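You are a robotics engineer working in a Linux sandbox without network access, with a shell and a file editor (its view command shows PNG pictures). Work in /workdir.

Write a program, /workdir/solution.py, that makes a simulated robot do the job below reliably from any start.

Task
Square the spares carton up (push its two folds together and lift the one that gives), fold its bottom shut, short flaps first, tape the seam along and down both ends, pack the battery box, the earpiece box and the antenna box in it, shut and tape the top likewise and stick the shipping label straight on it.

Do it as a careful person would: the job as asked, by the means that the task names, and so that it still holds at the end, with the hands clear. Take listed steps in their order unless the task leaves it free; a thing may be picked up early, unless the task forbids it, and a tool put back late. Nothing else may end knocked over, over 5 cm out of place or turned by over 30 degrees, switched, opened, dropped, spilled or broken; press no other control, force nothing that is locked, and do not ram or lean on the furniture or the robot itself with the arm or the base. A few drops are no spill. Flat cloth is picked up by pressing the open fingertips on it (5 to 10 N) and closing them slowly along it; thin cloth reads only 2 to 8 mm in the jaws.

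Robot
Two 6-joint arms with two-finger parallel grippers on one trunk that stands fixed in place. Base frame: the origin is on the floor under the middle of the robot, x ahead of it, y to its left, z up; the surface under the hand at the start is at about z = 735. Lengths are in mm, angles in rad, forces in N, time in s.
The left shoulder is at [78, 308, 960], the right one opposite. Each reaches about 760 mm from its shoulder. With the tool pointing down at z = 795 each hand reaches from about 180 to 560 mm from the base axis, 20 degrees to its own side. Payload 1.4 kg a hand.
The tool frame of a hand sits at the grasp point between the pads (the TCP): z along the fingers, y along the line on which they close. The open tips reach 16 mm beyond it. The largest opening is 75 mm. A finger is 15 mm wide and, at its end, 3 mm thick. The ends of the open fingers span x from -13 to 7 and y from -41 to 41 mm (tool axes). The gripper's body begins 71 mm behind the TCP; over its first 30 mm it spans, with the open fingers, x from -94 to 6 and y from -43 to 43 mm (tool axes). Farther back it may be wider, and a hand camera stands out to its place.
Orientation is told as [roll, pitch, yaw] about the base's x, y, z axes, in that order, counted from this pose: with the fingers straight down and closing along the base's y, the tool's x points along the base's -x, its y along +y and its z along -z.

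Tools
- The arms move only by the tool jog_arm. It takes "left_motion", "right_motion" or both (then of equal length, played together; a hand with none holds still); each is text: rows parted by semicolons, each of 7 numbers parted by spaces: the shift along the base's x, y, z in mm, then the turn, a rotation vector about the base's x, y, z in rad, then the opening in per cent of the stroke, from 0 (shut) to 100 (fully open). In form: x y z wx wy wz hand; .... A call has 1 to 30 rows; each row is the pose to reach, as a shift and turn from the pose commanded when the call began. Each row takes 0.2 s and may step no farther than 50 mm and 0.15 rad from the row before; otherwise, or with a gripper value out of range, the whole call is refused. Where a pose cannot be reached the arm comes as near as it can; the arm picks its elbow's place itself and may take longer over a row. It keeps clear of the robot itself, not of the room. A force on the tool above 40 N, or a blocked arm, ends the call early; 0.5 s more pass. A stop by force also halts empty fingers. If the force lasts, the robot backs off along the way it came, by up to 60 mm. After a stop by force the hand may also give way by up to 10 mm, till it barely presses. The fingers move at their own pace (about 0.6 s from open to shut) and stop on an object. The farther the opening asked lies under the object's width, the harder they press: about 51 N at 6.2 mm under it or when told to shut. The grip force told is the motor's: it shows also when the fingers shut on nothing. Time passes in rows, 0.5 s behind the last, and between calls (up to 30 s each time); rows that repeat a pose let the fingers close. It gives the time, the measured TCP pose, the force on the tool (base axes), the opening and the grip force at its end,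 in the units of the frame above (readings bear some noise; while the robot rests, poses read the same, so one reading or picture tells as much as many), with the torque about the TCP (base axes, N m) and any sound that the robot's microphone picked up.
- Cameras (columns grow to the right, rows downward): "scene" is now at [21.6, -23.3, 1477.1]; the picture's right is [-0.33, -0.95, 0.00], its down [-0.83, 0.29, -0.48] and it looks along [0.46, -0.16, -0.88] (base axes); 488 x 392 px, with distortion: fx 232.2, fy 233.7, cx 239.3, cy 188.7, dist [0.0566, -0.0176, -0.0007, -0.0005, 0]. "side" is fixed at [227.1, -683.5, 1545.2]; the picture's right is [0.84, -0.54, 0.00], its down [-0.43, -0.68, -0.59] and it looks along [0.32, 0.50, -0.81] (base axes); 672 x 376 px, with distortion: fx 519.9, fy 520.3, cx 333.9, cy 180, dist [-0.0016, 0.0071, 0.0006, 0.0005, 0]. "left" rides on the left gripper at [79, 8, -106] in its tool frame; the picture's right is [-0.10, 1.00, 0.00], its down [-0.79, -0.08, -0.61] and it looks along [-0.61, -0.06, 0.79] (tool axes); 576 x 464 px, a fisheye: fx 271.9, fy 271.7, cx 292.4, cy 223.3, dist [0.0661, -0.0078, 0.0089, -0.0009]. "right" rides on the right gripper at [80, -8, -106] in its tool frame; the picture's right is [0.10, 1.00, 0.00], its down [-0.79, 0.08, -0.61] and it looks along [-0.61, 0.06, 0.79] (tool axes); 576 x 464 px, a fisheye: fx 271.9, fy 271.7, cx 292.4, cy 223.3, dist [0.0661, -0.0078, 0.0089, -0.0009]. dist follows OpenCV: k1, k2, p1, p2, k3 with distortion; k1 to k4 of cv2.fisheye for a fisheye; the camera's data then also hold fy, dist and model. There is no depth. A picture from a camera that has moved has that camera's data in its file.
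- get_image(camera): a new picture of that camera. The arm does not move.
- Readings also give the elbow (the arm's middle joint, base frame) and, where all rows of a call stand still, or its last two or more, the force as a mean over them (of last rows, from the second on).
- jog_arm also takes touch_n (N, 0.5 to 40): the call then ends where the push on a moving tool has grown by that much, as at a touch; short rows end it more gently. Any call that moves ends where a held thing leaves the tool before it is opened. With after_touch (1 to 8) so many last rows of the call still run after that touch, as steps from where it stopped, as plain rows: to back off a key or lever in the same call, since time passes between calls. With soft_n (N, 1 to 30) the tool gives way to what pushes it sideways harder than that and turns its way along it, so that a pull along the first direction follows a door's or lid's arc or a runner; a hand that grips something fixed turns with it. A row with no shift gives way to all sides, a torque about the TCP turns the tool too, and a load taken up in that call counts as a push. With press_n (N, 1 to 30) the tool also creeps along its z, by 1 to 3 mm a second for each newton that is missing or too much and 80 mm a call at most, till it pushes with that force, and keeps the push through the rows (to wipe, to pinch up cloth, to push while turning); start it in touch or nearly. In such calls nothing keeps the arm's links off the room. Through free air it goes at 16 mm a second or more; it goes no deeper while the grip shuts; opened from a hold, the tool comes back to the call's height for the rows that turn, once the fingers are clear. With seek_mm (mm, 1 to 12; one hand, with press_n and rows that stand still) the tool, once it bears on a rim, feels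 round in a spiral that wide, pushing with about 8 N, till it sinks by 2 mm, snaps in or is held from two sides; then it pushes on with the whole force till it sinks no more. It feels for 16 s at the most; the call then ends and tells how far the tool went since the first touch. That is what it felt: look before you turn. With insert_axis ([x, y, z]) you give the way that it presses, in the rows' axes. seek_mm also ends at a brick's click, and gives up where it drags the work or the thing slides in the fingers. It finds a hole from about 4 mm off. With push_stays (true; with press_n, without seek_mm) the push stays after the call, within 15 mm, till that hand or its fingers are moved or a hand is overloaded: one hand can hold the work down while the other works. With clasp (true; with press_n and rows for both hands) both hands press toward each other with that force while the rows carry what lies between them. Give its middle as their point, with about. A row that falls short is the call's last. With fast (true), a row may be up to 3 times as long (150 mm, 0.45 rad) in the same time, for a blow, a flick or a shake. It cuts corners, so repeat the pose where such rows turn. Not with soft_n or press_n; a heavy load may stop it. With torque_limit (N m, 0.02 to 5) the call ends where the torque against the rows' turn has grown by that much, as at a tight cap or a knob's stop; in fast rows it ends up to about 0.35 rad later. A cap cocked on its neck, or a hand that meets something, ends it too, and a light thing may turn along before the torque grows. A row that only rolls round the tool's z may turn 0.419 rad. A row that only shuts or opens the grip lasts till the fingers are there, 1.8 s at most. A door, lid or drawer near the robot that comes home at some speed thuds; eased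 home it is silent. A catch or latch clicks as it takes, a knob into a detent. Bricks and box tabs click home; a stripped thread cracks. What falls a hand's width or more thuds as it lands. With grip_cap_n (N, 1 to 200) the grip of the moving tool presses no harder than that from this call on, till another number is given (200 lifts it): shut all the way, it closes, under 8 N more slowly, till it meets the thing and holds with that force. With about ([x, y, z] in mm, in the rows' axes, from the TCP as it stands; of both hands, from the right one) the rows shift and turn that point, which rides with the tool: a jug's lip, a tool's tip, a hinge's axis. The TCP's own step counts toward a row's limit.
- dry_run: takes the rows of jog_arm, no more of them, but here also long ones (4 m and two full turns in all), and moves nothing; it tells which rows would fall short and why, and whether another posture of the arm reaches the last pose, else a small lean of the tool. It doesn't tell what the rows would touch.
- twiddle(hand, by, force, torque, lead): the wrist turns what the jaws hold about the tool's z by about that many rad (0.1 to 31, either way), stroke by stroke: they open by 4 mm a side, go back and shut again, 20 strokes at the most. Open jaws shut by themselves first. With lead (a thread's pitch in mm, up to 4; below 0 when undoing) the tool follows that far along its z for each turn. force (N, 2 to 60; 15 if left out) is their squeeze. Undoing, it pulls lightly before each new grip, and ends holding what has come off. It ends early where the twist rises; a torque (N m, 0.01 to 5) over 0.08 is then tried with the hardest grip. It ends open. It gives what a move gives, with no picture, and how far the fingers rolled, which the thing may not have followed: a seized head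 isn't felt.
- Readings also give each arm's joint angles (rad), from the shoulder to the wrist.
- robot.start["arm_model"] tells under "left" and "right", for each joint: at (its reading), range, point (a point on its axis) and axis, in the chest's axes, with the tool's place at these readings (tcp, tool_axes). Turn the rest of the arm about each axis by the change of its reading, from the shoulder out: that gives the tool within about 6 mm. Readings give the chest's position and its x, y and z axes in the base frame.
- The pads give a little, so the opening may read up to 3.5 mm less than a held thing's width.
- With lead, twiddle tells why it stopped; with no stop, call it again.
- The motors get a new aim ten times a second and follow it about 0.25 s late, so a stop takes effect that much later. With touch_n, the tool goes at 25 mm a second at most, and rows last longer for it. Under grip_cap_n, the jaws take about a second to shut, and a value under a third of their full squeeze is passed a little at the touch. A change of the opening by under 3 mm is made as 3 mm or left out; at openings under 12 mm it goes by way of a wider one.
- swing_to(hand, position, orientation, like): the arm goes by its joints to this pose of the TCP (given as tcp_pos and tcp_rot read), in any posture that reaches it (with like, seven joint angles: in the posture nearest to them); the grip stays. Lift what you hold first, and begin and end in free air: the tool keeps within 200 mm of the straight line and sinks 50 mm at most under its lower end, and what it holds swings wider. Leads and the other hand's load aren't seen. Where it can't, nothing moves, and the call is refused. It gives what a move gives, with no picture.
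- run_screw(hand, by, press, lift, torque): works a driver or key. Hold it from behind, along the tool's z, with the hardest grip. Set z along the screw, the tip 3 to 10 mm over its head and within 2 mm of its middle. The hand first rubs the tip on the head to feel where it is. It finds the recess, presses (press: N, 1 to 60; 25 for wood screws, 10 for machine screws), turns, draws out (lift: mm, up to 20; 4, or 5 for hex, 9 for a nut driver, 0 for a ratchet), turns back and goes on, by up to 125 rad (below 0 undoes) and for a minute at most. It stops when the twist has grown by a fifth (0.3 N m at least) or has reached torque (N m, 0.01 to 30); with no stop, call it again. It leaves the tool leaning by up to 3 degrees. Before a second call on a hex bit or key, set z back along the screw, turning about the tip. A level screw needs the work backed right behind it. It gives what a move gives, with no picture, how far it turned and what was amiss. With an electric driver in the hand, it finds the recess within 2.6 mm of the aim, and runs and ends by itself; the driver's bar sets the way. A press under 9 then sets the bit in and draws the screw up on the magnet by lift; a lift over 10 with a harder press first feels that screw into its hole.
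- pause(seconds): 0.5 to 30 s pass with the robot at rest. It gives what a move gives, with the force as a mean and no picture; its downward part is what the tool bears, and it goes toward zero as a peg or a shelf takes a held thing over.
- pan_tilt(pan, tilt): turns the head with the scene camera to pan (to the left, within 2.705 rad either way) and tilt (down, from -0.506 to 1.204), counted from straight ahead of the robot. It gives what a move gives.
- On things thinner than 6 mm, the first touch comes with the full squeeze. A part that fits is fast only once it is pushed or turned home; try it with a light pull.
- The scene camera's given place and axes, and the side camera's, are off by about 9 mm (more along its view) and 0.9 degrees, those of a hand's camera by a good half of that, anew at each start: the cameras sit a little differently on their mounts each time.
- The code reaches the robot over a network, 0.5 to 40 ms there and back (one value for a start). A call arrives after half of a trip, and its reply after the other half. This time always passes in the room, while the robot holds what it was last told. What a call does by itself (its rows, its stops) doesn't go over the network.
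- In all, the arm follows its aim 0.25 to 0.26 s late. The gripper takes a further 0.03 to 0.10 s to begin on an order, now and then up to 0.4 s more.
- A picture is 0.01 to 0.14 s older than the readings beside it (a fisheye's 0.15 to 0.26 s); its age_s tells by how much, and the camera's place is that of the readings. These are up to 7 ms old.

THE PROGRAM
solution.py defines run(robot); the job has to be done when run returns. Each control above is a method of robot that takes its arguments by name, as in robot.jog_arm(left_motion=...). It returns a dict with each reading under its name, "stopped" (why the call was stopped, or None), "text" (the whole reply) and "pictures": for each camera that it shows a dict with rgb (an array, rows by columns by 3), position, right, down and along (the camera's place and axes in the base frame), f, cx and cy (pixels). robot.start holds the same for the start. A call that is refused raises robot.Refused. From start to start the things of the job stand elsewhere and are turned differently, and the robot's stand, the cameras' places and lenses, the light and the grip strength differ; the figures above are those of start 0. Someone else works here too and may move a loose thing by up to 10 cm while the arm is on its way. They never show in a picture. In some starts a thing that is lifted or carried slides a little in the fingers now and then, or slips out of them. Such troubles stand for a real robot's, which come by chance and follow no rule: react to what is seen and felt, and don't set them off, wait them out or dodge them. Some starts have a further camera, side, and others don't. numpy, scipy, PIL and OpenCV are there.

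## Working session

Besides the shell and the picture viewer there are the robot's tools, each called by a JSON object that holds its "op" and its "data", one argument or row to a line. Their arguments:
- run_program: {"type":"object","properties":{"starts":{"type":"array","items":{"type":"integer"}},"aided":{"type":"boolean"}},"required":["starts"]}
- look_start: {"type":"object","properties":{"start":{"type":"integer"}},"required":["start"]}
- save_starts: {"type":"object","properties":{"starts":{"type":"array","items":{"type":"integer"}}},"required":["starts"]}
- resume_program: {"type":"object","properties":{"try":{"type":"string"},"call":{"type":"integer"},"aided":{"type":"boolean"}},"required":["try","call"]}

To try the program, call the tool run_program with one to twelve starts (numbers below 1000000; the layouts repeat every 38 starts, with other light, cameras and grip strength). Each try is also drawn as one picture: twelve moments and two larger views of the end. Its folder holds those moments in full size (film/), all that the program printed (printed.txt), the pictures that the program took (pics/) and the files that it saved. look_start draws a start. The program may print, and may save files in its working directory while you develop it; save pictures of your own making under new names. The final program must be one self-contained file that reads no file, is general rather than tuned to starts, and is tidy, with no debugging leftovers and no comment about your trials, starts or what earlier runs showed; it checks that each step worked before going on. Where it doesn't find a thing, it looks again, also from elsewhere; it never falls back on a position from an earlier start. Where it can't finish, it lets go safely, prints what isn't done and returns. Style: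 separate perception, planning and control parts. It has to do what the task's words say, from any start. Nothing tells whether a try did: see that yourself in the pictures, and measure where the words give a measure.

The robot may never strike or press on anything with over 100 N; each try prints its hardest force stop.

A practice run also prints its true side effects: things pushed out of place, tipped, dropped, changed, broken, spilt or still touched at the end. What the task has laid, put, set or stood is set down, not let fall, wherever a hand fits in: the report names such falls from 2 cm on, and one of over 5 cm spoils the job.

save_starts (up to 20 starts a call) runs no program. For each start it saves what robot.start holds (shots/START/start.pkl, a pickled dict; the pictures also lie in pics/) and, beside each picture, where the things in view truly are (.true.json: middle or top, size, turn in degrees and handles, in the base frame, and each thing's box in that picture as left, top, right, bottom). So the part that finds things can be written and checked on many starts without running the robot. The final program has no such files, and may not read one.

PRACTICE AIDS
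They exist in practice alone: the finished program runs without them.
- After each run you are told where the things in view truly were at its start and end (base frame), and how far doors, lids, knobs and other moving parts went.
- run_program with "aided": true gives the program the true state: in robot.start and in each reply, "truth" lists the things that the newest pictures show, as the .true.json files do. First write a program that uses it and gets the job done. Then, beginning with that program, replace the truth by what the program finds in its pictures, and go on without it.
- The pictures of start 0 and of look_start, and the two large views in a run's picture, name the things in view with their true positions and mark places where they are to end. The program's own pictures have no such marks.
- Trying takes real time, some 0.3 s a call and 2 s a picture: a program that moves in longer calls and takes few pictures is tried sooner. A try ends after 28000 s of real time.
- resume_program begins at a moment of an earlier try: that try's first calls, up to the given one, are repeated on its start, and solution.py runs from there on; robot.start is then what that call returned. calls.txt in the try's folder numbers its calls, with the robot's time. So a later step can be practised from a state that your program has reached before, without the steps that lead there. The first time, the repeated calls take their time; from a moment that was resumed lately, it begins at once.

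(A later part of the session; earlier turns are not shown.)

```bash
cd /workdir; sed -n 1,420p src/planning.py
```

```text
from things import *

# ======================================================================================================================
# Planning: ways for the arms
# ======================================================================================================================

SHUT_HAND = tool_balls(0)
ENOUGH = 0.45                                           # a way with this score needs no bettering
TOWARD_MIDDLE = {'left': 1, 'right': -1}                # along the carton's a


@dataclass(frozen=True)
class Aim:
    """Where a hand is to be, its opening and the force that it is to exert there. What is left out stays."""
    p: np.ndarray = None
    R: np.ndarray = None
    grip: float = None
    push: np.ndarray = None

    def after(self, last):
        return replace(last, **{name: value for name, value in vars(self).items() if value is not None})


def tip_aim(tip, R, grip=None, push=None):
    return Aim(tip - TIP * R[:, 2], R, grip, push)


@dataclass(frozen=True)
class Way:
    """Poses for a hand, one after another, and how well they suit its arm: 1 is roomy, below 0 impossible."""
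    hand: str
    score: float
    p: np.ndarray
    R: np.ndarray

    def aim(self, index, grip=None, push=None):
        return Aim(self.p[index], self.R[index], grip, push)

    def tip(self, index):
        return self.p[index] + TIP * self.R[index][:, 2]

    def balls(self, tool, extra=0.0):
        middles, radii = arm_balls(self.hand, solve(self.hand, self.p, self.R)[0], tool)
        return Balls(middles, radii + extra)


def workable(way, what):
    if way.score <= 0:
        raise Failed(f'the {way.hand} arm has no room to {what}')
    return way


def clearance(hand, joints, tool, obstacles):
    """The least distance from an arm to the obstacles and to the robot itself."""
    middles, radii = arm_balls(hand, joints, tool)
    gaps = [(obstacle.gap(middles) - radii).min(-1) for obstacle in [*obstacles, MAST]]
    gaps.append((PLATFORM.gap(middles[..., 4:, :]) - radii[4:] - 5).min(-1))
    gaps.append((norm(middles[..., :3, None, :] - middles[..., None, 11:, :]) - 40 - radii[11:]).min((-1, -2)))
    gaps.append((norm(middles[..., 9:, :] - ARM_FOOT[hand]) - 60 - radii[9:]).min(-1))
    return np.min(gaps, 0)


def ease(hand, p, R, tool, obstacles):
    """The scores of n ways of m poses each (p: n, m, 3; R: n, m, 3, 3)."""
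    joints, margin = solve(hand, p, R)
    score = np.minimum(margin.min(-1) / 0.4, 1.5)
    score[np.abs(np.diff(joints, axis=1)).max((1, 2), initial=0) > 1.6] = -1
    good = score > 0
    if good.any():
        room = np.minimum(clearance(hand, joints[good], tool, obstacles).min(-1) / 30, 1.5)
        score[good] = np.minimum(score[good], room) + 0.1 * np.maximum(score[good], room) * (room > 0)
    return score


def room_ease(p, R, tool, obstacles):
    """The scores of the same ways by the room that these balls of the tool have, with no regard to the arm."""
    middles = p[..., None, :] + tool[:, :3] @ np.swapaxes(R, -1, -2)
    return np.min([(obstacle.gap(middles) - tool[:, 3]).min((1, 2)) for obstacle in obstacles], 0) / 30


def best_way(hand, p, R, tool, obstacles, limit=np.inf, liking=0.0):
    """The best of n ways. limit caps their scores, and liking is added to them for the choice."""
    R = np.broadcast_to(R, p.shape + (3,))
    scores = np.minimum(ease(hand, p, R, tool, obstacles), limit)
    best = np.argmax(scores + liking * (scores > 0.1))
    return Way(hand, scores[best], p[best], R[best])


def tip_way(hand, tips, R, tool, obstacles, **options):
    return best_way(hand, tips - TIP * R[..., 2], R, tool, obstacles, **options)


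def gliding_way(hand, p, R, obstacles, limit=np.inf):
    """Takes one of n poses at each of m stations (p: m, n, 3), so that the arm has room and the hand turns little."""
    stations, R = np.arange(len(p)), np.broadcast_to(R, p.shape + (3,))
    scores = ease(hand, p.reshape(-1, 1, 3), R.reshape(-1, 1, 3, 3), SHUT_HAND, obstacles).reshape(p.shape[:2])
    scores = np.minimum(scores, limit)
    kept = stations[:, None], np.argsort(-scores)[:, :250]
    scores, p, R = scores[kept], p[kept], R[kept]
    rolls, costs = solve(hand, p, R)[0][..., 5], np.exp(np.minimum(-scores / 0.2, 12))
    total, came_from = costs[0], []
    for i in stations[1:]:
        turning = 3 - R[i - 1].reshape(-1, 9) @ R[i].reshape(-1, 9).T
        options = total[:, None] + 2 * turning + 9 * (np.abs(rolls[i - 1][:, None] - rolls[i]) > 1.5)
        came_from.append(options.argmin(0))
        total = options.min(0) + costs[i]
    picks = [total.argmin()]
    for before in reversed(came_from):
        picks.insert(0, before[picks[0]])
    return Way(hand, scores[stations, picks].min(), p[stations, picks], R[stations, picks])


def route(hand, start, goal, tool, obstacles, margin=25.0):
    """Joint angles along a short way that keeps clear, or None. Near its ends it may be as close as they are."""
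    random, ends = np.random.default_rng(0), np.array([start, goal])
    end_gaps, end_places = clearance(hand, ends, tool, obstacles) - 3, tool_pose(hand, ends)[0]
    low, high = LOWEST + vec(0.1, 0.1, 0.6, 0.1, 0.2, 0.1), HIGHEST - vec(0.1, 0.1, 0.1, 0.1, 0.2, 0.1)

    def rate(ways, steps):
        share = np.linspace(0, 1, steps)[:, None]
        joints = (ways[:, :-1, None] * (1 - share) + ways[:, 1:, None] * share).reshape(len(ways), -1, 6)
        places = tool_pose(hand, joints)[0]
        wanted = np.minimum(margin, (end_gaps + 0.25 * norm(places[..., None, :] - end_places)).min(-1))
        lack = np.maximum(wanted - clearance(hand, joints, tool, obstacles), 0).max(-1)
        return lack, (norm(np.diff(places, axis=1)) + 150 * norm(np.diff(joints, axis=1))).sum(-1) + 300 * lack

    way = np.linspace(start, goal, 5)
    lack = rate(way[None], 12)[0][0]
    if lack == 0:
        return ends
    for spread in (0.5, 0.5, 0.35, 0.25, 0.15, 0.1, 0.06, 0.6, 0.6, 0.4, 0.4, 0.25, 0.15, 0.1, 0.05):
        noise = 0.6 * random.normal(size=(99, 1, 6)) + 0.5 * random.normal(size=(99, 3, 6))
        ways = np.repeat(way[None], 100, 0)
        ways[1:, 1:-1] = np.clip(way[1:-1] + spread * noise * vec(0.6, 0.7, 0.7, 1, 1, 1), low, high)
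        lacks, costs = rate(ways, 8)
        way, lack = ways[costs.argmin()], lacks[costs.argmin()]
        if lack < 2 and spread < 0.07:
            break
    return way if lack < 0.5 * margin else None


def viewing_aims(hand, flat, obstacles, count=10):
    """Poses over the work, as unlike as can be, from which a hand's camera sees the flat carton."""
    random, side = np.random.default_rng(0), TOWARD_MIDDLE[hand]
    R = attitude(*random.uniform((0, -80 - 30 * side, -180), (70, 80 - 30 * side, 180), (6000, 3)).T)
    p = random.uniform((330, -350 + 130 * side, 840), (560, 50 + 130 * side, 1040), (6000, 3)) - TIP * R[..., 2]
    rays = unit(outline(flat.blocks()[0].faces()[5:], 4) - (p + R @ HAND_CAMERA)[:, None]) @ R
    shown = ((rays @ vec(-0.5, 0, 0.87) > 0.66) & (rays @ vec(0.6, 0, 0.8) > 0)).mean(1)
    good = (ease(hand, p[:, None], R[:, None], tool_balls(100), obstacles) > 0.8) * shown
    kept = np.argsort(-good)[:min(150, np.count_nonzero(good))]
    joints, picks = solve(hand, p[kept], R[kept])[0] * vec(2, 2, 2, 1, 1, 0.7), [0]
    while len(picks) < count:
        picks.append(norm(joints[:, None] - joints[picks]).min(1).argmax())
    return [Aim(p[kept[i]], R[kept[i]], 100) for i in sorted(picks, key=lambda i: joints[i, 5])]


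def looking_way(hand, point, outward, obstacles, distance, aside):
    """A pose from which a hand's camera looks over the fingertips, as squarely as can be, at a point of a surface."""
    random = np.random.default_rng(0)
    R = attitude(*random.uniform((0, -180, -180), (75, 180, 180), (6000, 3)).T)
    rays = (R @ unit(random.uniform((-0.35, -aside, 1), (0, aside, 1), (6000, 3)))[..., None])[..., 0]
    p = point - distance * rays - R @ HAND_CAMERA
    return best_way(hand, p[:, None], R[:, None], tool_balls(100), obstacles, -rays @ outward - 0.3)


# ----------------------------------------------------------------------------------------------------------------------
# Moving things on the table

CARRYING = range(3, 11)                                 # the stations of moving_poses that take a thing along
PRESSING = np.array([R for R in attitude(*grid(range(0, 41, 10), range(0, 360, 20), range(0, 360, 30)))
                     if abs(R[2, 0]) < 0.36])           # tool axes with which the fingertips grip on a level surface


def lowered(obstacles, depth):
    """The obstacles, with the table and the flat carton sunk a little so that fingertips may come down to them."""
    return [o.sunk(depth) if isinstance(o, Block) and o.middle[2] < TABLE + 10 else o for o in obstacles]


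def pressing_way(hand, points, obstacles, hover=35):
    """A shut hand comes down on the first point, passes the others and rises."""
    tips = np.vstack([points[0] + hover * EZ, points, points[-1] + hover * EZ])
    return gliding_way(hand, tips[:, None] - TIP * PRESSING[..., 2], PRESSING, lowered(obstacles, 12))


def dragging_ways(thing, goal, points, obstacles, hover=35):
    """Both hands bear on points of a thing (in its own axes) and take it to the goal."""
    ways = {}
    for hand in HANDS:
        passed = np.array([thing.toward(goal, share).world(points[hand]) for share in np.linspace(0, 1, 5)])
        way = ways[hand] = pressing_way(hand, passed, obstacles, hover)
        obstacles = obstacles + [replace(way, p=way.p[1:-1:2], R=way.R[1:-1:2]).balls(SHUT_HAND, 20)]
    return ways


def flat_dragging_ways(flat, goal, obstacles):
    middle, leftward = vec(Tube.WALL / 2, 0, 11), EY @ flat.toward(goal, 0.5).R
    spread = leftward * min(150, 105 / max(abs(leftward[1]), 0.1))
    return dragging_ways(flat, goal, {'left': middle + spread, 'right': middle - spread}, obstacles)


def shut_dragging_ways(carton, goal, obstacles):
    points = {'left': vec(-85, 45, 4), 'right': vec(70, -45, 4)}
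    return dragging_ways(carton, goal, points, obstacles, 30 + 30 * cos(carton.front))


def moving_poses(thing, goal, points, R, hover, lift=0):
    """For n holds in a thing's own axes: over it, on it, the stations CARRYING, down at the goal, and over that."""
    stations = [(0, hover), (0, 0), *product(np.linspace(0, 1, CARRYING.stop - 2), [lift]), (1, 0), (1, hover)]
    stations = [(thing.toward(goal, share), up) for share, up in stations]
    return (np.stack([there.world(points) + up * EZ for there, up in stations], 1),
            np.stack([there.R @ R for there, _ in stations], 1))


def opening_for(box, obstacles):
    """How far the fingers open to take a box: less where something stands close beside it."""
    sides = box.world(grid((-20, 0, 20), box.size[1] * vec(-0.5, 0.5), [30]).T)
    gap = min((obstacle.gap(sides).min() for obstacle in obstacles), default=np.inf)
    return min(100, (box.size[1] + np.clip(gap - 3, 12, 26)) / STROKE)


def box_holding_way(box, p, R, obstacles, liking=0.0):
    """The best of n ways for the left hand that start over a box and on it. The tips may graze its neighbours."""
    opening, obstacles = opening_for(box, obstacles), lowered(obstacles, 14)
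    tool = tool_balls(opening)
    tool[tool[:, 2] > -40, 3] -= 7
    limit = room_ease(p[:, :2], R[:, :2], tool, obstacles)
    return best_way('left', p, R, tool_balls(opening - 45), obstacles, np.minimum(limit, 0.6), liking)


def sliding_way(box, goal, obstacles):
    """The left hand takes a box by its sides and slides it to the goal."""
    along, tilt, lean, turn, roll = grid((-0.25, 0, 0.25), range(-50, 51, 10), (-10, 0, 10), (-14, 0, 14), (0, 180))
    held = rz(turn) @ rx(lean) @ attitude(tilt, 0, roll)
    points = np.outer(along, box.size[0] * EX) + 13 * EZ - TIP * held[..., 2]
    liking = -np.abs([along / 5, tilt / 1000, lean / 60, turn / 120]).sum(0)
    return box_holding_way(box, *moving_poses(box, goal, points, held, 50), obstacles, liking)


def box_dragging_way(box, goal, obstacles):
    """The left fingertips bear on a box's top and take it to the goal."""
    p, R = moving_poses(box, goal, box.size[2] * EZ - TIP * PRESSING[..., 2], PRESSING, 40)
    stations = [0, 1, *CARRYING, -1]
    return best_way('left', p[:, stations], R[:, stations], SHUT_HAND, obstacles, ENOUGH, -PRESSING[:, 2, 2])


def towing_way(carton, goal, obstacles):
    """The left hand pinches the back flap, which stands up, and takes the carton along by it."""
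    along, tilt, lean = grid(range(-100, -39, 15), (45, 55, 65), carton.back * vec(1, 0.5))
    points = np.outer(along, EX) + (HALF_WIDE - 2) * EY + rx(carton.back) @ vec(0, 0, 66)
    return best_way('left', *moving_poses(carton, goal, points, rx(lean) @ attitude(tilt, 0), 45), tool_balls(60),
                    obstacles, liking=lean / 30 - np.abs(along + 70) / 60 - np.abs(tilt - 55) / 30)


# ----------------------------------------------------------------------------------------------------------------------
# Squaring the carton up and standing it on its top flaps

RAISING = (  # the wall's angle, the push between the hands, how far the tip lags under the fold, the hand's lean
    (2, 28, 3, 0), (4, 28, 3, 0), (7, 28, 3, 0), (11, 24, 3, 0), (22, 14, 8, 0), (32, 8, 10, 0), (45, 5, 14, 0.1),
    (60, 3, 18, 0.2), (75, 2, 20, 0.3), (90, 2, 20, 0.3))
TIPPING = (  # the tilt of the carton, that of the pinched flap, the share of the way, the height, the lifting force
    (0, -20, 0, 0, 0), (10, -12, 0.1, 0, 0.5), (25, -8, 0.35, 2, 0.5), (40, -6, 0.6, 5, 0.7), (55, -5, 0.85, 8, 1),
    (65, -4, 1, 8, 1), (65, -3, 1, 0, 0), (73, -2, 1, 0, 0), (81, -1, 1, 0, -0.3), (89, -1, 1, 0, -0.5))


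def raising_rows(angle, effort, misses):
    """The rows of RAISING from this angle on. After a miss the fingers slant more, to meet only the upper layer."""
    columns = np.transpose(RAISING)
    rows = [[np.interp(angle, columns[0], column) for column in columns]] + [row for row in RAISING if row[0] > angle]
    return rows * vec(1, effort, 1, 1) - vec(0, 0, 0, 0.05 * min(misses, 2))


def fold_span(angle):
    """From the fold that stays on the table to the one that rises, in the tube's axes."""
    return vec(2 * Tube.HALF_FLOOR + Tube.WALL * cos(angle), 0, Tube.WALL * sin(angle))


def backing_aim(tube, out, up, lean=0.7, push=None):
    """The left fingertips at the fold that stays on the table; they slant so as to meet the lower layer."""
    return tip_aim(tube.at(-Tube.HALF_FLOOR - out, 0, up), rz(10) @ frame(lean * tube.a - EZ, -tube.b), 0, push)


def raising_aim(tube, angle, out, lag, lean=0.0, push=None):
    """The right fingertips at the fold that rises; they stand so as to meet the upper layer."""
    tip = tube.world(fold_span(angle) + vec(out - Tube.HALF_FLOOR, 0, 2 - lag))
    fingers = (0.16 - 1.5 * lean) * tube.a + (0.05 + angle / 360) * tube.b - EZ
    return tip_aim(tip, frame(fingers, -tube.b), 0, push)


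def overfolding_aim(tube, angle, force=0.0, down=0.0):
    """The right fingertips on the outside of the raised wall."""
    along, outward = cos(angle) * tube.a + sin(angle) * EZ, sin(angle) * tube.a - cos(angle) * EZ
    tip = tube.at(Tube.HALF_FLOOR) + 150 * along + 4 * outward
    return tip_aim(tip, frame(0.3 * tube.b - 0.35 * tube.a - EZ, -tube.b), 0, -force * outward - down * EZ)


def way_through(hand, aims, tool, obstacles):
    return best_way(hand, np.array([[a.p for a in aims]]), np.array([[a.R for a in aims]]), tool, obstacles)


def squaring_ways(tube, obstacles):
    left = [backing_aim(tube, 25, 60), backing_aim(tube, 25, 2), backing_aim(tube, 3, 3, 1.5)]
    right = [raising_aim(tube, 0, 25, -60), raising_aim(tube, 0, 25, 0), raising_aim(tube, 45, 8, 14, 0.1),
             raising_aim(tube, 90, 10, 20, 0.3), overfolding_aim(tube, 133)]
    return [way_through(hand, aims, SHUT_HAND, lowered(obstacles, 20)) for hand, aims in zip(HANDS, (left, right))]


def squaring_line(tube, obstacles):
    """The tube, shifted so that its middle line lies where the hands have room to push, and the score of that."""
    def score(line):
        return min(ENOUGH, *(way.score for way in squaring_ways(line, obstacles)))

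    line = max((tube.shifted(across * tube.b) for across in (0, -10, 10, -20)), key=score)
    return line, score(line)


def tube_nudging_way(tube, obstacles):
    """The fingertips push the near end of the right side, which turns the carton's bottom toward the left hand."""
    return pressing_way('right', tube.world(grid((150, 118, 85), [-100], [40]).T),
                        obstacles + tube.shifted(-62 * tube.a).blocks())


def tipping_frames(tube, goal):
    """For each row of TIPPING, the tube's lower far edge, about which it tips, and its axes."""
    start, end = tube.at(0, 133), vec(goal.x, goal.y, TABLE) - 89 * goal.b
    return [(start + (end - start) * share + up * EZ, tube.toward(goal, share).R @ rx(-tilt))
            for tilt, _, share, up, _ in TIPPING]


def tipping_way(tube, goal, obstacles):
    """The left hand pinches the upper bottom flap: before it, on it, through TIPPING, and clear above it."""
    along, turn, roll = grid(range(-90, 41, 20), range(-80, 61, 10), (0, 180))
    held = rz(turn) @ frame(EY, -EX) @ rz(roll)
    hinge = np.c_[along, np.full_like(along, -181), np.full_like(along, 176)]
    frames = tipping_frames(tube, goal)
    p = [edge + (hinge + rx(row[1]) @ vec(0, -66, 0)) @ axes.T for (edge, axes), row in zip(frames, TIPPING)]
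    R = [axes @ rx(row[1]) @ held for (_, axes), row in zip(frames, TIPPING)]
    on = frames[0][0] + (hinge - 66 * EY) @ tube.R.T
    clear = np.minimum(42 / cos(turn), (along + 140) / np.maximum(-sin(turn), 0.1))[:, None] + 10
    p = np.stack([on - clear * (tube.R @ held)[..., 2] + 8 * EZ, on, *p, p[-1] - clear * R[-1][..., 2] + 10 * EZ], 1)
    R = np.stack([R[0], R[0], *R, R[-1]], 1)
    limit = room_ease(p[:, 1:2], R[:, 1:2], HAND_BALLS, replace(tube, angle=90).blocks()) + 0.3
    return best_way('left', p, R, tool_balls(10), obstacles, np.minimum(limit, 0.7), -np.abs(along + 20) / 300)


# ----------------------------------------------------------------------------------------------------------------------
# Folding flaps

SHORT_FOLD = vec(0, 0, 12, 25, 38, 52, 67, 76, 84, 95, 110, 128, 143, 156)
ON_TIPS = 7                                             # from this station on, the fingertips bear on the flap
LONG_FOLD = vec(0, 0, 10, 20, 32, 45, 57, 70, 82, 92)


def folding_way(hand, carton, side, angles, turned, choices, obstacles, liking=0.0):
    """Shut fingers lie across a flap's edge from inside and bear it down; then they turn and go on with their tips.

    choices: rows of the place along the crease, the first and last tilt, and the first and last heading from outward.
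    """
    middle, axes, _ = carton.crease(side)
    outward, crease = axes[:, 0], axes[:, 1]
    place, tilt0, tilt1, off0, off1 = choices[:, :, None]
    R = attitude(tilt0 + (tilt1 - tilt0) * turned, heading(outward) + off0 + (off1 - off0) * turned)
    along, outside = (ry(-angles) @ EZ) @ axes.T, (ry(-angles) @ EX) @ axes.T
    slant = R[..., 2] @ crease
    over = np.clip((R[..., 2] * outside).sum(-1) / np.sqrt(1 - slant ** 2), 0, 1)[..., None]
    place = place + 23 * slant[:, :1] / np.sqrt(1 - slant[:, :1] ** 2)
    edge = middle + 2 * EZ + place[..., None] * crease + FLAP * along
    tips = edge - 23 * np.sqrt(1 - over ** 2) * along + (23 * over + 6) * outside
    tips[:, 0] += 25 * EZ
    return tip_way(hand, tips, R, SHUT_HAND, obstacles, liking=liking)


def short_folding_way(carton, side, obstacles):
    place, tilt0, tilt1, off, kept = grid((-20, 0, 20), (66, 70), (20, 30), range(-20, 21, 10), (0, 0.5, 1))
    deep = replace(carton, **{other: 130 for other in SHORT_FLAPS if getattr(carton, other) > 45})
    return folding_way('right', carton, side, SHORT_FOLD, np.interp(SHORT_FOLD, (67, 76, 110), (0, 0.66, 1)),
                       np.array([place, tilt0, tilt1, off, off * kept]), obstacles + deep.blocks(without=[side]),
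                       tilt0 / 10 + tilt1 / 100 - np.abs(off) / 150)


def long_folding_way(carton, side, obstacles):
    choices = grid((-85, -65, -45, -25), (66, 70, 74, 78), (30, 40, 50), (30, 40, 50, 60), (0, 0.5, 1))
    steep = np.tan(np.radians(choices[1])) * sin(choices[3]) > np.tan(np.radians(58))
    place, tilt0, tilt1, off, kept = choices[:, steep]
    sign = -SIDES[side][1]
    parts = [carton.body().sunk(14)] + ([carton.flap('front')] if side == 'back' else [])
    choices = np.array([sign * place, tilt0, tilt1, sign * (90 - off), sign * (90 - off * kept)])
    return folding_way('left', carton, side, LONG_FOLD, ramp(LONG_FOLD, 50, 90), choices, obstacles + parts)


# ----------------------------------------------------------------------------------------------------------------------
# Taping

ROLLER_RADIUS = 13.0
TAPING = (  # the roller's place along the seam and above the rim, and the gun's lean
    (175, -48, 12), (137, -48, 14), (137, 0, 18), (116, 22, 20), (50, 17, 35), (-30, 17, 38),
    (-85, 17, 42), (-150, 20, 42), (-150, -8, 43), (-150, -48, 44), (-137, -48, 31), (-180, 50, 35))
TAPING_GRASP = attitude(18, 0, 180)                     # tool axes in the gun's axes


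def gun_balls(grasp, grip=Gun.GRIP):
    return np.c_[(Gun.BALLS[:, :3] - grip) @ grasp, Gun.BALLS[:, 3]]


def gun_way(gun, obstacles):
    """Over the gun's handle and on it, in the grasp for taping."""
    grip = gun.world(Gun.GRIP)
    return best_way('right', np.array([[grip + 70 * EZ, grip]]), gun.R @ TAPING_GRASP, tool_balls(60),
                    lowered(obstacles, 20))


def gun_moving_way(gun, goal, obstacles):
    """The right hand takes the gun by its handle and carries it low over the table."""
    tilts, back = grid((20, 28, 36, 44), (0, 25, 50, 80))
    p, R = moving_poses(gun, goal, Gun.GRIP - np.outer(back, EX), attitude(tilts, 0), 55, 25)
    return best_way('right', p, R, tool_balls(60), lowered(obstacles, 20), 0.5, -tilts / 200 - back / 150)


def gun_nudging_way(gun, obstacles):
    """The fingertips push the end of the handle to the left, which turns the gun."""
    pivot = gun.world(Gun.BALANCE)
```

```bash
cd /workdir; sed -n 420,831p src/planning.py
```

```text
    pivot = gun.world(Gun.BALANCE)
    beside = gun.world(Gun.HANDLE + vec(-40, -35, -4)) - pivot
    return pressing_way('right', pivot + rz(vec(0, -12, -24)) @ beside, obstacles + gun.blocks()[1:])


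def roller_aim(carton, grasp, along, up, lean, across=0.0, push=None):
    """The gun stands on its roller, square to the seam, and leans by its handle toward the left end."""
    axes = carton.R @ np.column_stack([(sin(lean), 0, -cos(lean)), (cos(lean), 0, sin(lean)), -EY])
    return Aim(carton.at(along, across, up) + axes @ (Gun.GRIP - Gun.ROLLER), axes @ grasp, 0, push)


def taping_way(carton, obstacles, stations=TAPING):
    aims = [roller_aim(carton, TAPING_GRASP, *station) for station in stations]
    return way_through('right', aims, tool_balls(30, gun_balls(TAPING_GRASP)), obstacles)


def holding_way(carton, tips, R, grip, stations, obstacles, liking):
    """The left hand comes down on the carton's top, out of the way of the right arm at these stations."""
    tips = carton.world(tips)[:, None] + vec(70, 35, 0)[:, None] * EZ
    p, R = tips - TIP * R[:, None, :, 2], np.repeat(R[:, None], 3, 1)
    middles, radii = arm_balls('left', solve('left', p[:, -1], R[:, -1])[0], tool_balls(grip))
    radii = radii + np.r_[[25] * 9, [18] * 3, [8] * (len(radii) - 12)]
    other = taping_way(carton, [], stations).balls(tool_balls(30, gun_balls(TAPING_GRASP)))
    limit = np.minimum((other.gap(middles) - radii).min(-1) / 30, room_ease(p, R, HAND_BALLS, [carton.body()])) + 0.5
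    return best_way('left', p, R, tool_balls(grip), obstacles, limit, liking)


def seam_holding_way(carton, obstacles):
    """Open fingers hold one long flap each, while the tape is started."""
    along, tilt = grid((-78, -70), (55, 60, 65))
    return holding_way(carton, np.c_[along, 0 * along, 0 * along + 10], carton.R @ attitude(tilt, 0), 100, TAPING[:5],
                       obstacles, -np.abs(tilt - 60) / 20)


def side_holding_way(carton, obstacles):
    """Shut fingers bear on the back of the top, so that the carton stands the roller's push on its left end."""
    along, tilt, toward = grid((-45, -30, -10, 10, 40), (60, 70, 78), range(-120, -30, 10))
    return holding_way(carton, np.c_[along, 0 * along + 66, 0 * along + 10], attitude(tilt, toward), 0, TAPING[6:],
                       obstacles, -np.abs(along + 30) / 200)


def taping_ways(carton, obstacles):
    return (way(carton, obstacles) for way in (taping_way, seam_holding_way, side_holding_way))


# ----------------------------------------------------------------------------------------------------------------------
# Turning the carton over

TALL_HALF = vec(HALF_LONG, HALF_WIDE, 92.5)             # with one end's flaps folded and the other's straight
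CLASP = vec(0, -66, 72.5)                               # from its middle to the line that the fingertips clasp
ROLLING = (  # the roll, the share of the way, the shift along b, the height over the table, the downward push
    (0, 0, 0, 0, 0), (12, 0, 0, 0, 0), (25, 0, 0, 0, 0), (40, 0.2, 0, 3, 0), (56, 0.6, 0, 14, 0), (56, 1, -40, 10, 0),
    (56, 1, -40, 0, 0.7), (57, 1, 10, 0, 1), (60, 1, 55, 0, 1), (68, 1, 85, 0, 0.5), (76, 1, 105, 0, 0),
    (85, 1, 85, 0, 0), (90, 1, 0, 0, 0), (90, 1, 0, 0, 4), (100, 1, 27, 0, 4), (110, 1, 54, 0, 4), (120, 1, 80, 0, 3),
    (135, 1, 112, 0, 1), (150, 1, 132, 0, 0), (165, 1, 142, 0, 0), (180, 1, 144, 0, 0.5))
ON_SIDE = 12                                            # at this row the carton lies on its side
HAND_CORNERS = np.r_[grid((-94, -44, 6), (-43, 43), (-71, -101), [0]).T,
                     vec((99, 0, -106, 0), (79, -25, -100, 0), (79, 25, -100, 0))]


def rolling_blocks(carton, goal):
    """The carton at each row of ROLLING."""
    start, end = carton.at(0, CLASP[1]) * vec(1, 1, 0), goal.at(0, -85) * vec(1, 1, 0)
    blocks = []
    for roll, share, shift, up, _ in ROLLING:
        axes = carton.toward(goal, share).R @ rx(-roll)
        height = TABLE + up + np.abs(axes[2]) @ TALL_HALF
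        clasped = start + (end - start) * share + shift * goal.b
        blocks.append(Block((clasped - axes @ CLASP) * vec(1, 1, 0) + height * EZ, axes, TALL_HALF))
    return blocks


def clasping_way(hand, blocks, obstacles):
    """Shut fingers press on an end wall with their flank, which grips, while the carton rolls between them."""
    inward = TOWARD_MIDDLE[hand] * EX
    pitch, reach, roll = grid(range(-90, 91, 6), (0.48, 0.53, 0.58, 0.63), np.r_[-20:21:10, 160:201:10])
    held = rx(pitch) @ attitude(np.degrees(np.arcsin(reach)), heading(inward), roll + 90)
    held = held[(np.abs(inward @ held)[:, 1] > 0.77) | (held[:, 2, 2] < -0.75)]
    R = np.stack([frame(EZ, block.R[:, 0]) @ held for block in blocks])
    p = np.array([block.middle + block.R @ (CLASP - 126 * inward) for block in blocks])[:, None] - 13 * R[..., 2]
    limit = [2 * room_ease(p[i, :, None], R[i, :, None], HAND_CORNERS, [block]) for i, block in enumerate(blocks)]
    return gliding_way(hand, p, R, lowered(obstacles, 12), np.array(limit))


# ----------------------------------------------------------------------------------------------------------------------
# Packing

GRASP_TILT, GRIP_HEIGHT, FROM_END = 33.0, 11.0, 30.0    # the hold on a box: near its middle, so that it hangs level
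HOVER = 1030.0                                          # from this height a box clears the flaps, however it hangs
ENTRY, NEAREST = 62.0, 42.0                             # the fingertips along the carton, with room for the camera
FAR_END = 56.0                                          # beyond this, a box is in the way of the short flaps
INNER_LANE, OUTER_LANE = 22.0, 45.0                     # across the carton


def box_grasps(box, spots, tilt=GRASP_TILT):
    """For each spot of the box, two ways round: the poses over it and on it, as (2 n, 2, 3) and (2 n, 2, 3, 3)."""
    spots = (spots[:, None] + vec((0, 0, 0), (0, 0, 180))).reshape(-1, 3)
    tips = at_spots(spots, grid([box.size[0] / 2 - FROM_END], [0], GRIP_HEIGHT + vec(70, 0)).T)
    R = np.repeat(attitude(tilt, spots[:, 2])[:, None], 2, 1)
    return tips - TIP * R[..., 2], R


def grasping_way(box, obstacles):
    """The hold for packing, with the hand tilted a little more or less if need be."""
    ways = (box_holding_way(box, *box_grasps(box, box.spot[None], GRASP_TILT + more), obstacles)
            for more in (0, 6, -5, 12))
    return max(ways, key=lambda way: min(way.score, 0.2))


def laying_aims(box, way):
    """Lays a box back where it was taken, in an arc about its near end, so that it lies flat even if it hung."""
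    onward = unit(way.R[1][:, 2] * vec(1, 1, 0))
    return [Aim(way.p[1] + (box.size[0] - FROM_END + 10) * ((cos(angle) - 1) * onward + sin(angle) * EZ), way.R[1])
            for angle in range(75, -1, -15)]


def packing_aim(carton, along, across, z, grip=None, push=None):
    """The left fingertips in or over the open carton. The hand tilts to reach high, and leans away from a near wall."""
    lean = 16 * np.sign(across) * ramp(abs(across), INNER_LANE + 9, OUTER_LANE)
    R = carton.R @ rx(lean) @ attitude(np.interp(z, (800, HOVER), (GRASP_TILT, 56)), 0)
    return tip_aim(carton.at(along, across, z - carton.rim), R, grip, push)


def packing_way(carton, obstacles):
    stations = [(ENTRY, 0, z) for z in (HOVER, 950, 880, 800)] + [(NEAREST, side * OUTER_LANE, 758) for side in (-1, 1)]
    return way_through('left', [packing_aim(carton, *s) for s in stations], tool_balls(60), lowered(obstacles, 14))


# ----------------------------------------------------------------------------------------------------------------------
# Labelling

LABEL_LANE, LABEL_GRIP = 43.0, -42.0                    # across the carton's top; the fingertips along the label
PEELING = (  # the fingertips along the label and above it, and the change of the hand's tilt
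    (-85, 5, 0), (-60, -4, 0), (LABEL_GRIP, -4, 0), (-55, -1, -1), (-80, 4, -4), (-110, 11, -7), (-140, 26, -10),
    (-140, 96, -10))
LAYING = (  # the fingertips along the carton and above its rim, and the hand's tilt
    (-30, 110, 72), (-30, 65, 72), (-33, 50, 72), (-37, 35, 70), (-41, 22, 66), (LABEL_GRIP, 12, 62),
    (LABEL_GRIP, 16, 62), (-62, 21, 62), (-120, 36, 62))


def labelling_ways(feeder, carton, obstacles):
    """The ways through PEELING and LAYING for one hold on the label, with the jaws closing up and down."""
    ways = []
    for tilt, askew, roll in product((70, 75, 80), (0, -12, 12, -24, 24, -36, 36), (90, -90)):
        along, up, change = np.transpose(PEELING)
        tips = feeder.world(np.c_[along, 0 * along, FEEDER_TOP - TABLE + up])[None]
        R = feeder.R @ attitude(tilt + change, askew, roll)
        peeling = tip_way('left', tips, R, tool_balls(30), obstacles + [carton.body()])
        along, up, tilts = np.transpose(LAYING)
        tips = carton.world(np.c_[along, 0 * along + LABEL_LANE, up])[None]
        laying = tip_way('left', tips, carton.R @ attitude(tilts, askew, roll), SHUT_HAND, obstacles + feeder.blocks())
        liking = min(peeling.score, laying.score, 0.5) - abs(askew) / 200 - (tilt - 70) / 100 + 0.01 * (roll > 0)
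        ways.append((liking, peeling, laying))
    return max(ways, key=lambda way: way[0])[1:]


# ======================================================================================================================
# Planning: where on the table each step is done
# ======================================================================================================================


def choose(candidates, scores):
    """The first candidate whose scores are all good enough, or else the one whose worst score is best."""
    best, best_score = None, -np.inf
    for candidate in candidates:
        score = ENOUGH
        for part in scores(candidate):
            score = min(score, part)
            if score <= best_score:
                break
        else:
            best, best_score = candidate, score
            if score >= ENOUGH:
                break
    return best


def around(thing, xs, ys, yaws, weight=5.0):
    """The thing with these shifts and turns, the least changed first."""
    changes = sorted(product(xs, ys, yaws), key=lambda change: norm(vec(*change) * vec(1, 1, weight)))
    return [replace(thing, x=thing.x + x, y=thing.y + y, yaw=thing.yaw + yaw) for x, y, yaw in changes]


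def room(things, blocks):
    """The least gap between these things and the blocks."""
    points = np.concatenate([outline(thing.faces()) for thing in things])
    return min((block.gap(points).min() for block in blocks), default=999.0)


def swept(*stops):
    return [a.toward(b, share) for a, b in zip(stops, stops[1:]) for share in (0.25, 0.5, 0.75, 1)]


class Layout:
    """The spots for the steps, chosen for the arms' reach and for the things that must stay where they are."""

    def __init__(self, table, fixed, gun, flat):
        self.table, self.fixed, self.home, self.start = table, fixed, gun, flat
        self.back = choose(around(gun, (0, -12, -24), (0, 8, 16), (0, -6, -12, -18), 2), self.back_scores)
        shifts = range(-60, 181, 20), range(-20, 221, 20)
        near = around(Gun(table.x + 170, table.y - 890, 42), *shifts, (-9, -5, 0, 8))
        self.ready = choose(near, self.ready_scores)
        self.aside = choose([self.ready] + around(replace(near[0], yaw=15), *shifts, (-15, 0, 15)), self.aside_scores)
        self.early = fixed + self.aside.blocks()        # what stands about while the carton lies
        usual = Tube(450, min(-110, table.y - 440), -90)
        near = around(usual, range(-45, 121, 15), range(-100, 101, 20), (-10, -5, 0, 10))
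        self.flat = choose([flat] * (abs(flat.yaw + 90) < 12) + near, self.flat_scores)
        self.stop = self.next_stop(flat)
        self.fixed = self.early + self.ready.blocks()
        aside = np.clip(table.y - 300, -75, 0)          # where the boxes have little room, the work moves right
        shifts, turns = (range(-40, 121, 20), range(-120, 61, 15)), (-10, -5, 0, 5)
        self.standing = choose(around(Carton(450, -120 + 0.7 * aside, -57), *shifts, turns), self.standing_scores)
        usual = Carton(430, -115, -60, RIM_UPRIGHT)
        self.packing = choose(around(usual, *shifts, (-12, -6, 0, 6, 12)), self.packing_scores)
        self.rolling, self.taping = Carton(460, -120 + 0.7 * aside, -56).shut(), {}
        for rim in (RIM_BOTTOM_UP, RIM_UPRIGHT):
            usual = Carton(490, -145 + 0.5 * aside, -41, rim)
            near = around(usual, range(-80, 41, 20), range(-100, 61, 20), range(-20, 11, 5))
            self.taping[rim] = choose(near, self.taping_scores)
        self.rolling = choose(around(self.rolling, *shifts, turns), self.rolling_scores)

    @property
    def obstacles(self):
        return self.fixed + self.table.blocks()

    def back_scores(self, gun):
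        yield gun_moving_way(gun, gun, self.obstacles).score + 0.15

    def gun_scores(self, gun):
        yield (self.table.inside(gun.at(*Gun.BALANCE)) - 70) / 60
        yield room([self.home.toward(gun, share) for share in (0.5, 1)], self.fixed) / 40
        yield gun_moving_way(gun, gun, self.obstacles).score + 0.1
        yield gun_moving_way(self.back, gun, self.obstacles).score + 0.35

    def ready_scores(self, gun):
        yield gun_way(gun, self.obstacles).score + 0.05
        yield from self.gun_scores(gun)

    def aside_scores(self, gun):
        yield room([gun], self.start.blocks()) / 40
        yield from self.gun_scores(gun)

    def flat_scores(self, tube):
        yield (self.table.inside(np.array([tube.at(-150), tube.at(320)])).min() - 50) / 60
        yield room([tube, replace(tube, angle=135)], self.early) / 40
        yield squaring_line(tube, self.early + self.table.blocks())[1]
        standing = Carton(max(450, self.table.x + 90), min(-120, tube.y + 30), -57)
        yield tipping_way(tube.shifted((-15, 14)), standing, self.early + self.table.blocks()).score + 0.15

    def carton_scores(self, carton):
        yield (self.table.inside(carton.origin) - 55) / 70
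        yield room([carton], self.fixed) / 50

    def short_flap_scores(self, carton):
        yield short_folding_way(replace(carton, right=85, yaw=carton.yaw + 3), 'left', self.obstacles).score + 0.2
        yield short_folding_way(carton, 'right', self.obstacles).score + 0.15

    def standing_scores(self, carton):
        yield from self.carton_scores(carton)
        yield from self.short_flap_scores(carton)
        yield tipping_way(self.flat, carton, self.obstacles).score + 0.2
        yield towing_way(carton, carton, self.obstacles).score

    def taping_scores(self, carton):
        yield from self.carton_scores(carton)
        yield room([carton], self.home.blocks()) / 50
        yield from (way.score + 0.1 for way in taping_ways(carton, self.obstacles))
        yield towing_way(carton, carton, self.obstacles).score + 0.1
        yield from (long_folding_way(carton, side, self.obstacles).score + 0.15 for side in LONG_FLAPS)

    def packing_scores(self, carton):
        yield from self.carton_scores(carton)
        yield (self.table.inside(carton.at(HALF_LONG, -165)) + 10) / 60
        yield packing_way(carton, self.obstacles).score + 0.1
        yield from self.short_flap_scores(carton)
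        blocks = rolling_blocks(Carton(0, 0, 0).put(carton), carton)[5::3]
        yield room(blocks, self.fixed) / 50
        yield from (clasping_way(hand, blocks, self.obstacles).score + 0.2 for hand in HANDS)

    def rolling_scores(self, carton):
        yield from self.carton_scores(carton)
        blocks = rolling_blocks(carton, self.packing)[:6]
        yield room(blocks, self.fixed) / 50
        yield from (clasping_way(hand, blocks[::2], self.obstacles).score + 0.2 for hand in HANDS)
        ways = shut_dragging_ways(self.taping[RIM_BOTTOM_UP], carton, self.obstacles)
        yield from (way.score + 0.2 for way in ways.values())

    def folding(self, carton, boxes):
        """Where to tow the carton so that the right hand can fold its short flaps."""
        def scores(spot):
            yield from self.carton_scores(spot)
            yield room([spot.body()], boxes) / 20
            yield from self.short_flap_scores(spot)
            yield towing_way(carton, spot, self.obstacles).score + 0.2

        usual = self.standing if carton.rim == RIM_BOTTOM_UP else self.packing
        return choose(around(usual, (-30, -15, 0, 15), (-15, 0, 15, 30), (-4, -8, -12)), scores)

    def filling(self, carton, boxes):
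        """Where the carton is to stand so that the left hand can take the first of these boxes and put it in."""
        def hand_scores(spot):
            yield packing_way(spot, self.obstacles).score
            yield grasping_way(boxes[0], others + spot.blocks()).score + 0.3 - min(without_carton, 0.2)

        def scores(spot):
            yield from self.carton_scores(spot)
            yield room([spot.body()], blocks) / 25
            yield from (score + 0.15 for score in hand_scores(spot))
            yield towing_way(carton, spot, self.obstacles).score + 0.3

        blocks = [box.blocks()[0] for box in boxes]
        others = self.obstacles + blocks[1:]
        without_carton = grasping_way(boxes[0], others).score
        if min(hand_scores(carton)) > 0.15:
            return carton
        return choose(around(self.packing, range(-75, 46, 15), range(-75, 76, 15), (-8, 0, 8, 16), 3), scores)

    def labelling(self, carton, ways):
        """Where the carton is to stand so that the left hand can take the label and lay it on."""
        def scores(spot):
            yield from self.carton_scores(spot)
            yield room([spot], self.home.blocks()) / 50
            yield from (way.score for way in ways(spot))
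            yield from (way.score + 0.2 for way in shut_dragging_ways(carton, spot, self.obstacles).values())

        if min(way.score for way in ways(carton)) > 0.15:
            return carton
        return choose(around(carton, range(-120, 1, 40), range(-120, 1, 40), (-8, 0)), scores)

    def suits(self, flat):
        """Whether the flat carton lies near enough to its spot."""
        return flat.near(self.flat, 10, 4) or flat.near(self.flat, 20, 6) and min(self.flat_scores(flat)) > 0.25

    def suits_taping(self, carton):
        spot = self.taping[carton.rim]
        score = min(way.score for way in taping_ways(carton, self.obstacles))
        return carton.near(spot, 20, 6) or carton.near(spot, 35, 9) and score > 0.15

    def next_stop(self, flat):
        """Where to drag the flat carton next: to its spot, or half way if it would turn far or brush something."""
        def scores(stop):
            yield (self.table.inside(stop.at(Tube.WALL / 2)) - 60) / 60
            yield (room(swept(flat, stop, self.flat), self.early) + 10) / 40

        if abs(wrapped(flat.yaw - self.flat.yaw)) < 45 and room(swept(flat, self.flat), self.early) > 0:
            return self.flat
        return choose(around(flat.toward(self.flat, 0.5), range(-120, 41, 20), range(-60, 91, 30), [0]), scores)

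    def keep_out(self, flat):
        """The room that the carton and the left fingers take up low over the table, all through the job."""
        spots = [self.standing, self.taping[RIM_BOTTOM_UP], self.rolling, self.packing, self.taping[RIM_UPRIGHT]]
        cartons = [carton.body() for carton in [self.standing] + swept(*spots)]
        tubes = [tube.blocks()[0] for tube in swept(self.start, self.stop, self.flat)]
        flat, extra = (flat, 0) if self.suits(flat) else (self.flat, 6)
        leaning = [flat.block((-50, 0, 20), (100, Tube.HALF_DEEP, 20))]
        fingers = [squaring_ways(squaring_line(flat, self.early)[0], [])[0].balls(SHUT_HAND, extra),
                   self.packing.block((-135, 45, -80), (20, 40, 20))]
        return cartons + tubes + leaning + fingers + rolling_blocks(self.rolling, self.packing)[::2]


def box_gaps(box, spots, obstacles):
    """The least gap between the box and the obstacles, for each of its spots (x, y, yaw)."""
    rim = box.local(outline(box.faces()[4:], 5))
    return np.min([obstacle.gap(at_spots(spots, rim)).min(-1) for obstacle in obstacles], 0)


def pair_gaps(box, spots, other, other_spots):
    """The gap between two boxes, for each pair of their spots."""
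    rim = at_spots(spots, box.local(outline(box.faces()[4:5], 4))) - at_spots(other_spots, ZERO[None])
    return beyond((rim @ rz(other_spots[..., 2]))[..., :2], other.size[:2] / 2).min(-1)


def parking_ways(box, keep_out, obstacles, layout):
    """The best ways for a box, with their costs: to a spot out of the way, on the table, within reach and not far."""
    moves = grid(range(-360, 301, 15), range(-120, 301, 15), range(-60, 91, 30)).T
    middles = box.origin + moves * vec(1, 1, 0)
    inside, free = layout.table.inside(middles), np.all([part.gap(middles + 10 * EZ) > 5 for part in keep_out], 0)
    moves, inside = (values[(inside > 28) & free | ~moves.any(-1)] for values in (moves, inside))
    ways, moved = box.spot + moves[:, None] * np.linspace(0.15, 1, 6)[:, None], moves.any(-1)
    gaps, later = box_gaps(box, ways[:, -1], keep_out), lowered(layout.obstacles, 14) + layout.packing.blocks()
    grasp = ease('left', *box_grasps(box, ways[:, -1]), tool_balls(opening_for(box, [])), later).reshape(-1, 2).max(-1)
    lacks = (np.maximum(14 + 12 * moved - gaps, 0) + 5 * np.maximum(10 - gaps, 0)
             + 100 * np.maximum(0.15 + 0.2 * moved - grasp, 0) + 25 * (grasp < 0.05)
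             + moved * (np.maximum(8 - box_gaps(box, ways, obstacles).min(-1), 0) + 0.3 * np.maximum(45 - inside, 0)))
    costs = norm(moves * vec(1, 1, 1.5)) + 100 * moved + 20 * lacks
    best = np.argsort(costs)[:150]
    return ways[best], costs[best]


def parking_moves(boxes, keep_out, obstacles, layout):
    """The boxes that have to be slid aside, each with its goal, in an order that keeps them off one another."""
    ways, costs = zip(*(parking_ways(box, keep_out, obstacles, layout) for box in boxes))
    moved = [(way[:, -1] != box.spot).any(-1) for box, way in zip(boxes, ways)]

    def spread(values, *axes):
        return np.expand_dims(values.T if axes[0] > axes[-1] else values, tuple(set(range(len(boxes))) - set(axes)))

    def hindrance(i, j):
        """For box i moving before box j."""
        first = pair_gaps(boxes[i], ways[i], boxes[j], boxes[j].spot).min(-1)
        second = pair_gaps(boxes[j], ways[j], boxes[i], ways[i][:, None, -1:])
        wanted, gaps = 22 + 10 * (moved[i][:, None] | moved[j]), second[..., -1]
        lacks = 2 * (np.maximum(8 - first, 0)[:, None] + np.maximum(8 - second.min(-1), 0) + np.maximum(18 - gaps, 0))
        return spread(20 * (lacks + np.maximum(wanted - gaps, 0)), i, j)

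    numbers = range(len(boxes))
    hindrances = {pair: hindrance(*pair) for pair in permutations(numbers, 2)}
    alone = sum(spread(costs[i], i) for i in numbers)
    totals = {order: alone + sum(map(hindrances.get, combinations(order, 2))) for order in permutations(numbers)}
    order = min(totals, key=lambda order: totals[order].min())
    picks = np.unravel_index(totals[order].argmin(), alone.shape)
    return [(boxes[i], Box(*ways[i][picks[i], -1], boxes[i].name)) for i in order if moved[i][picks[i]]]
```

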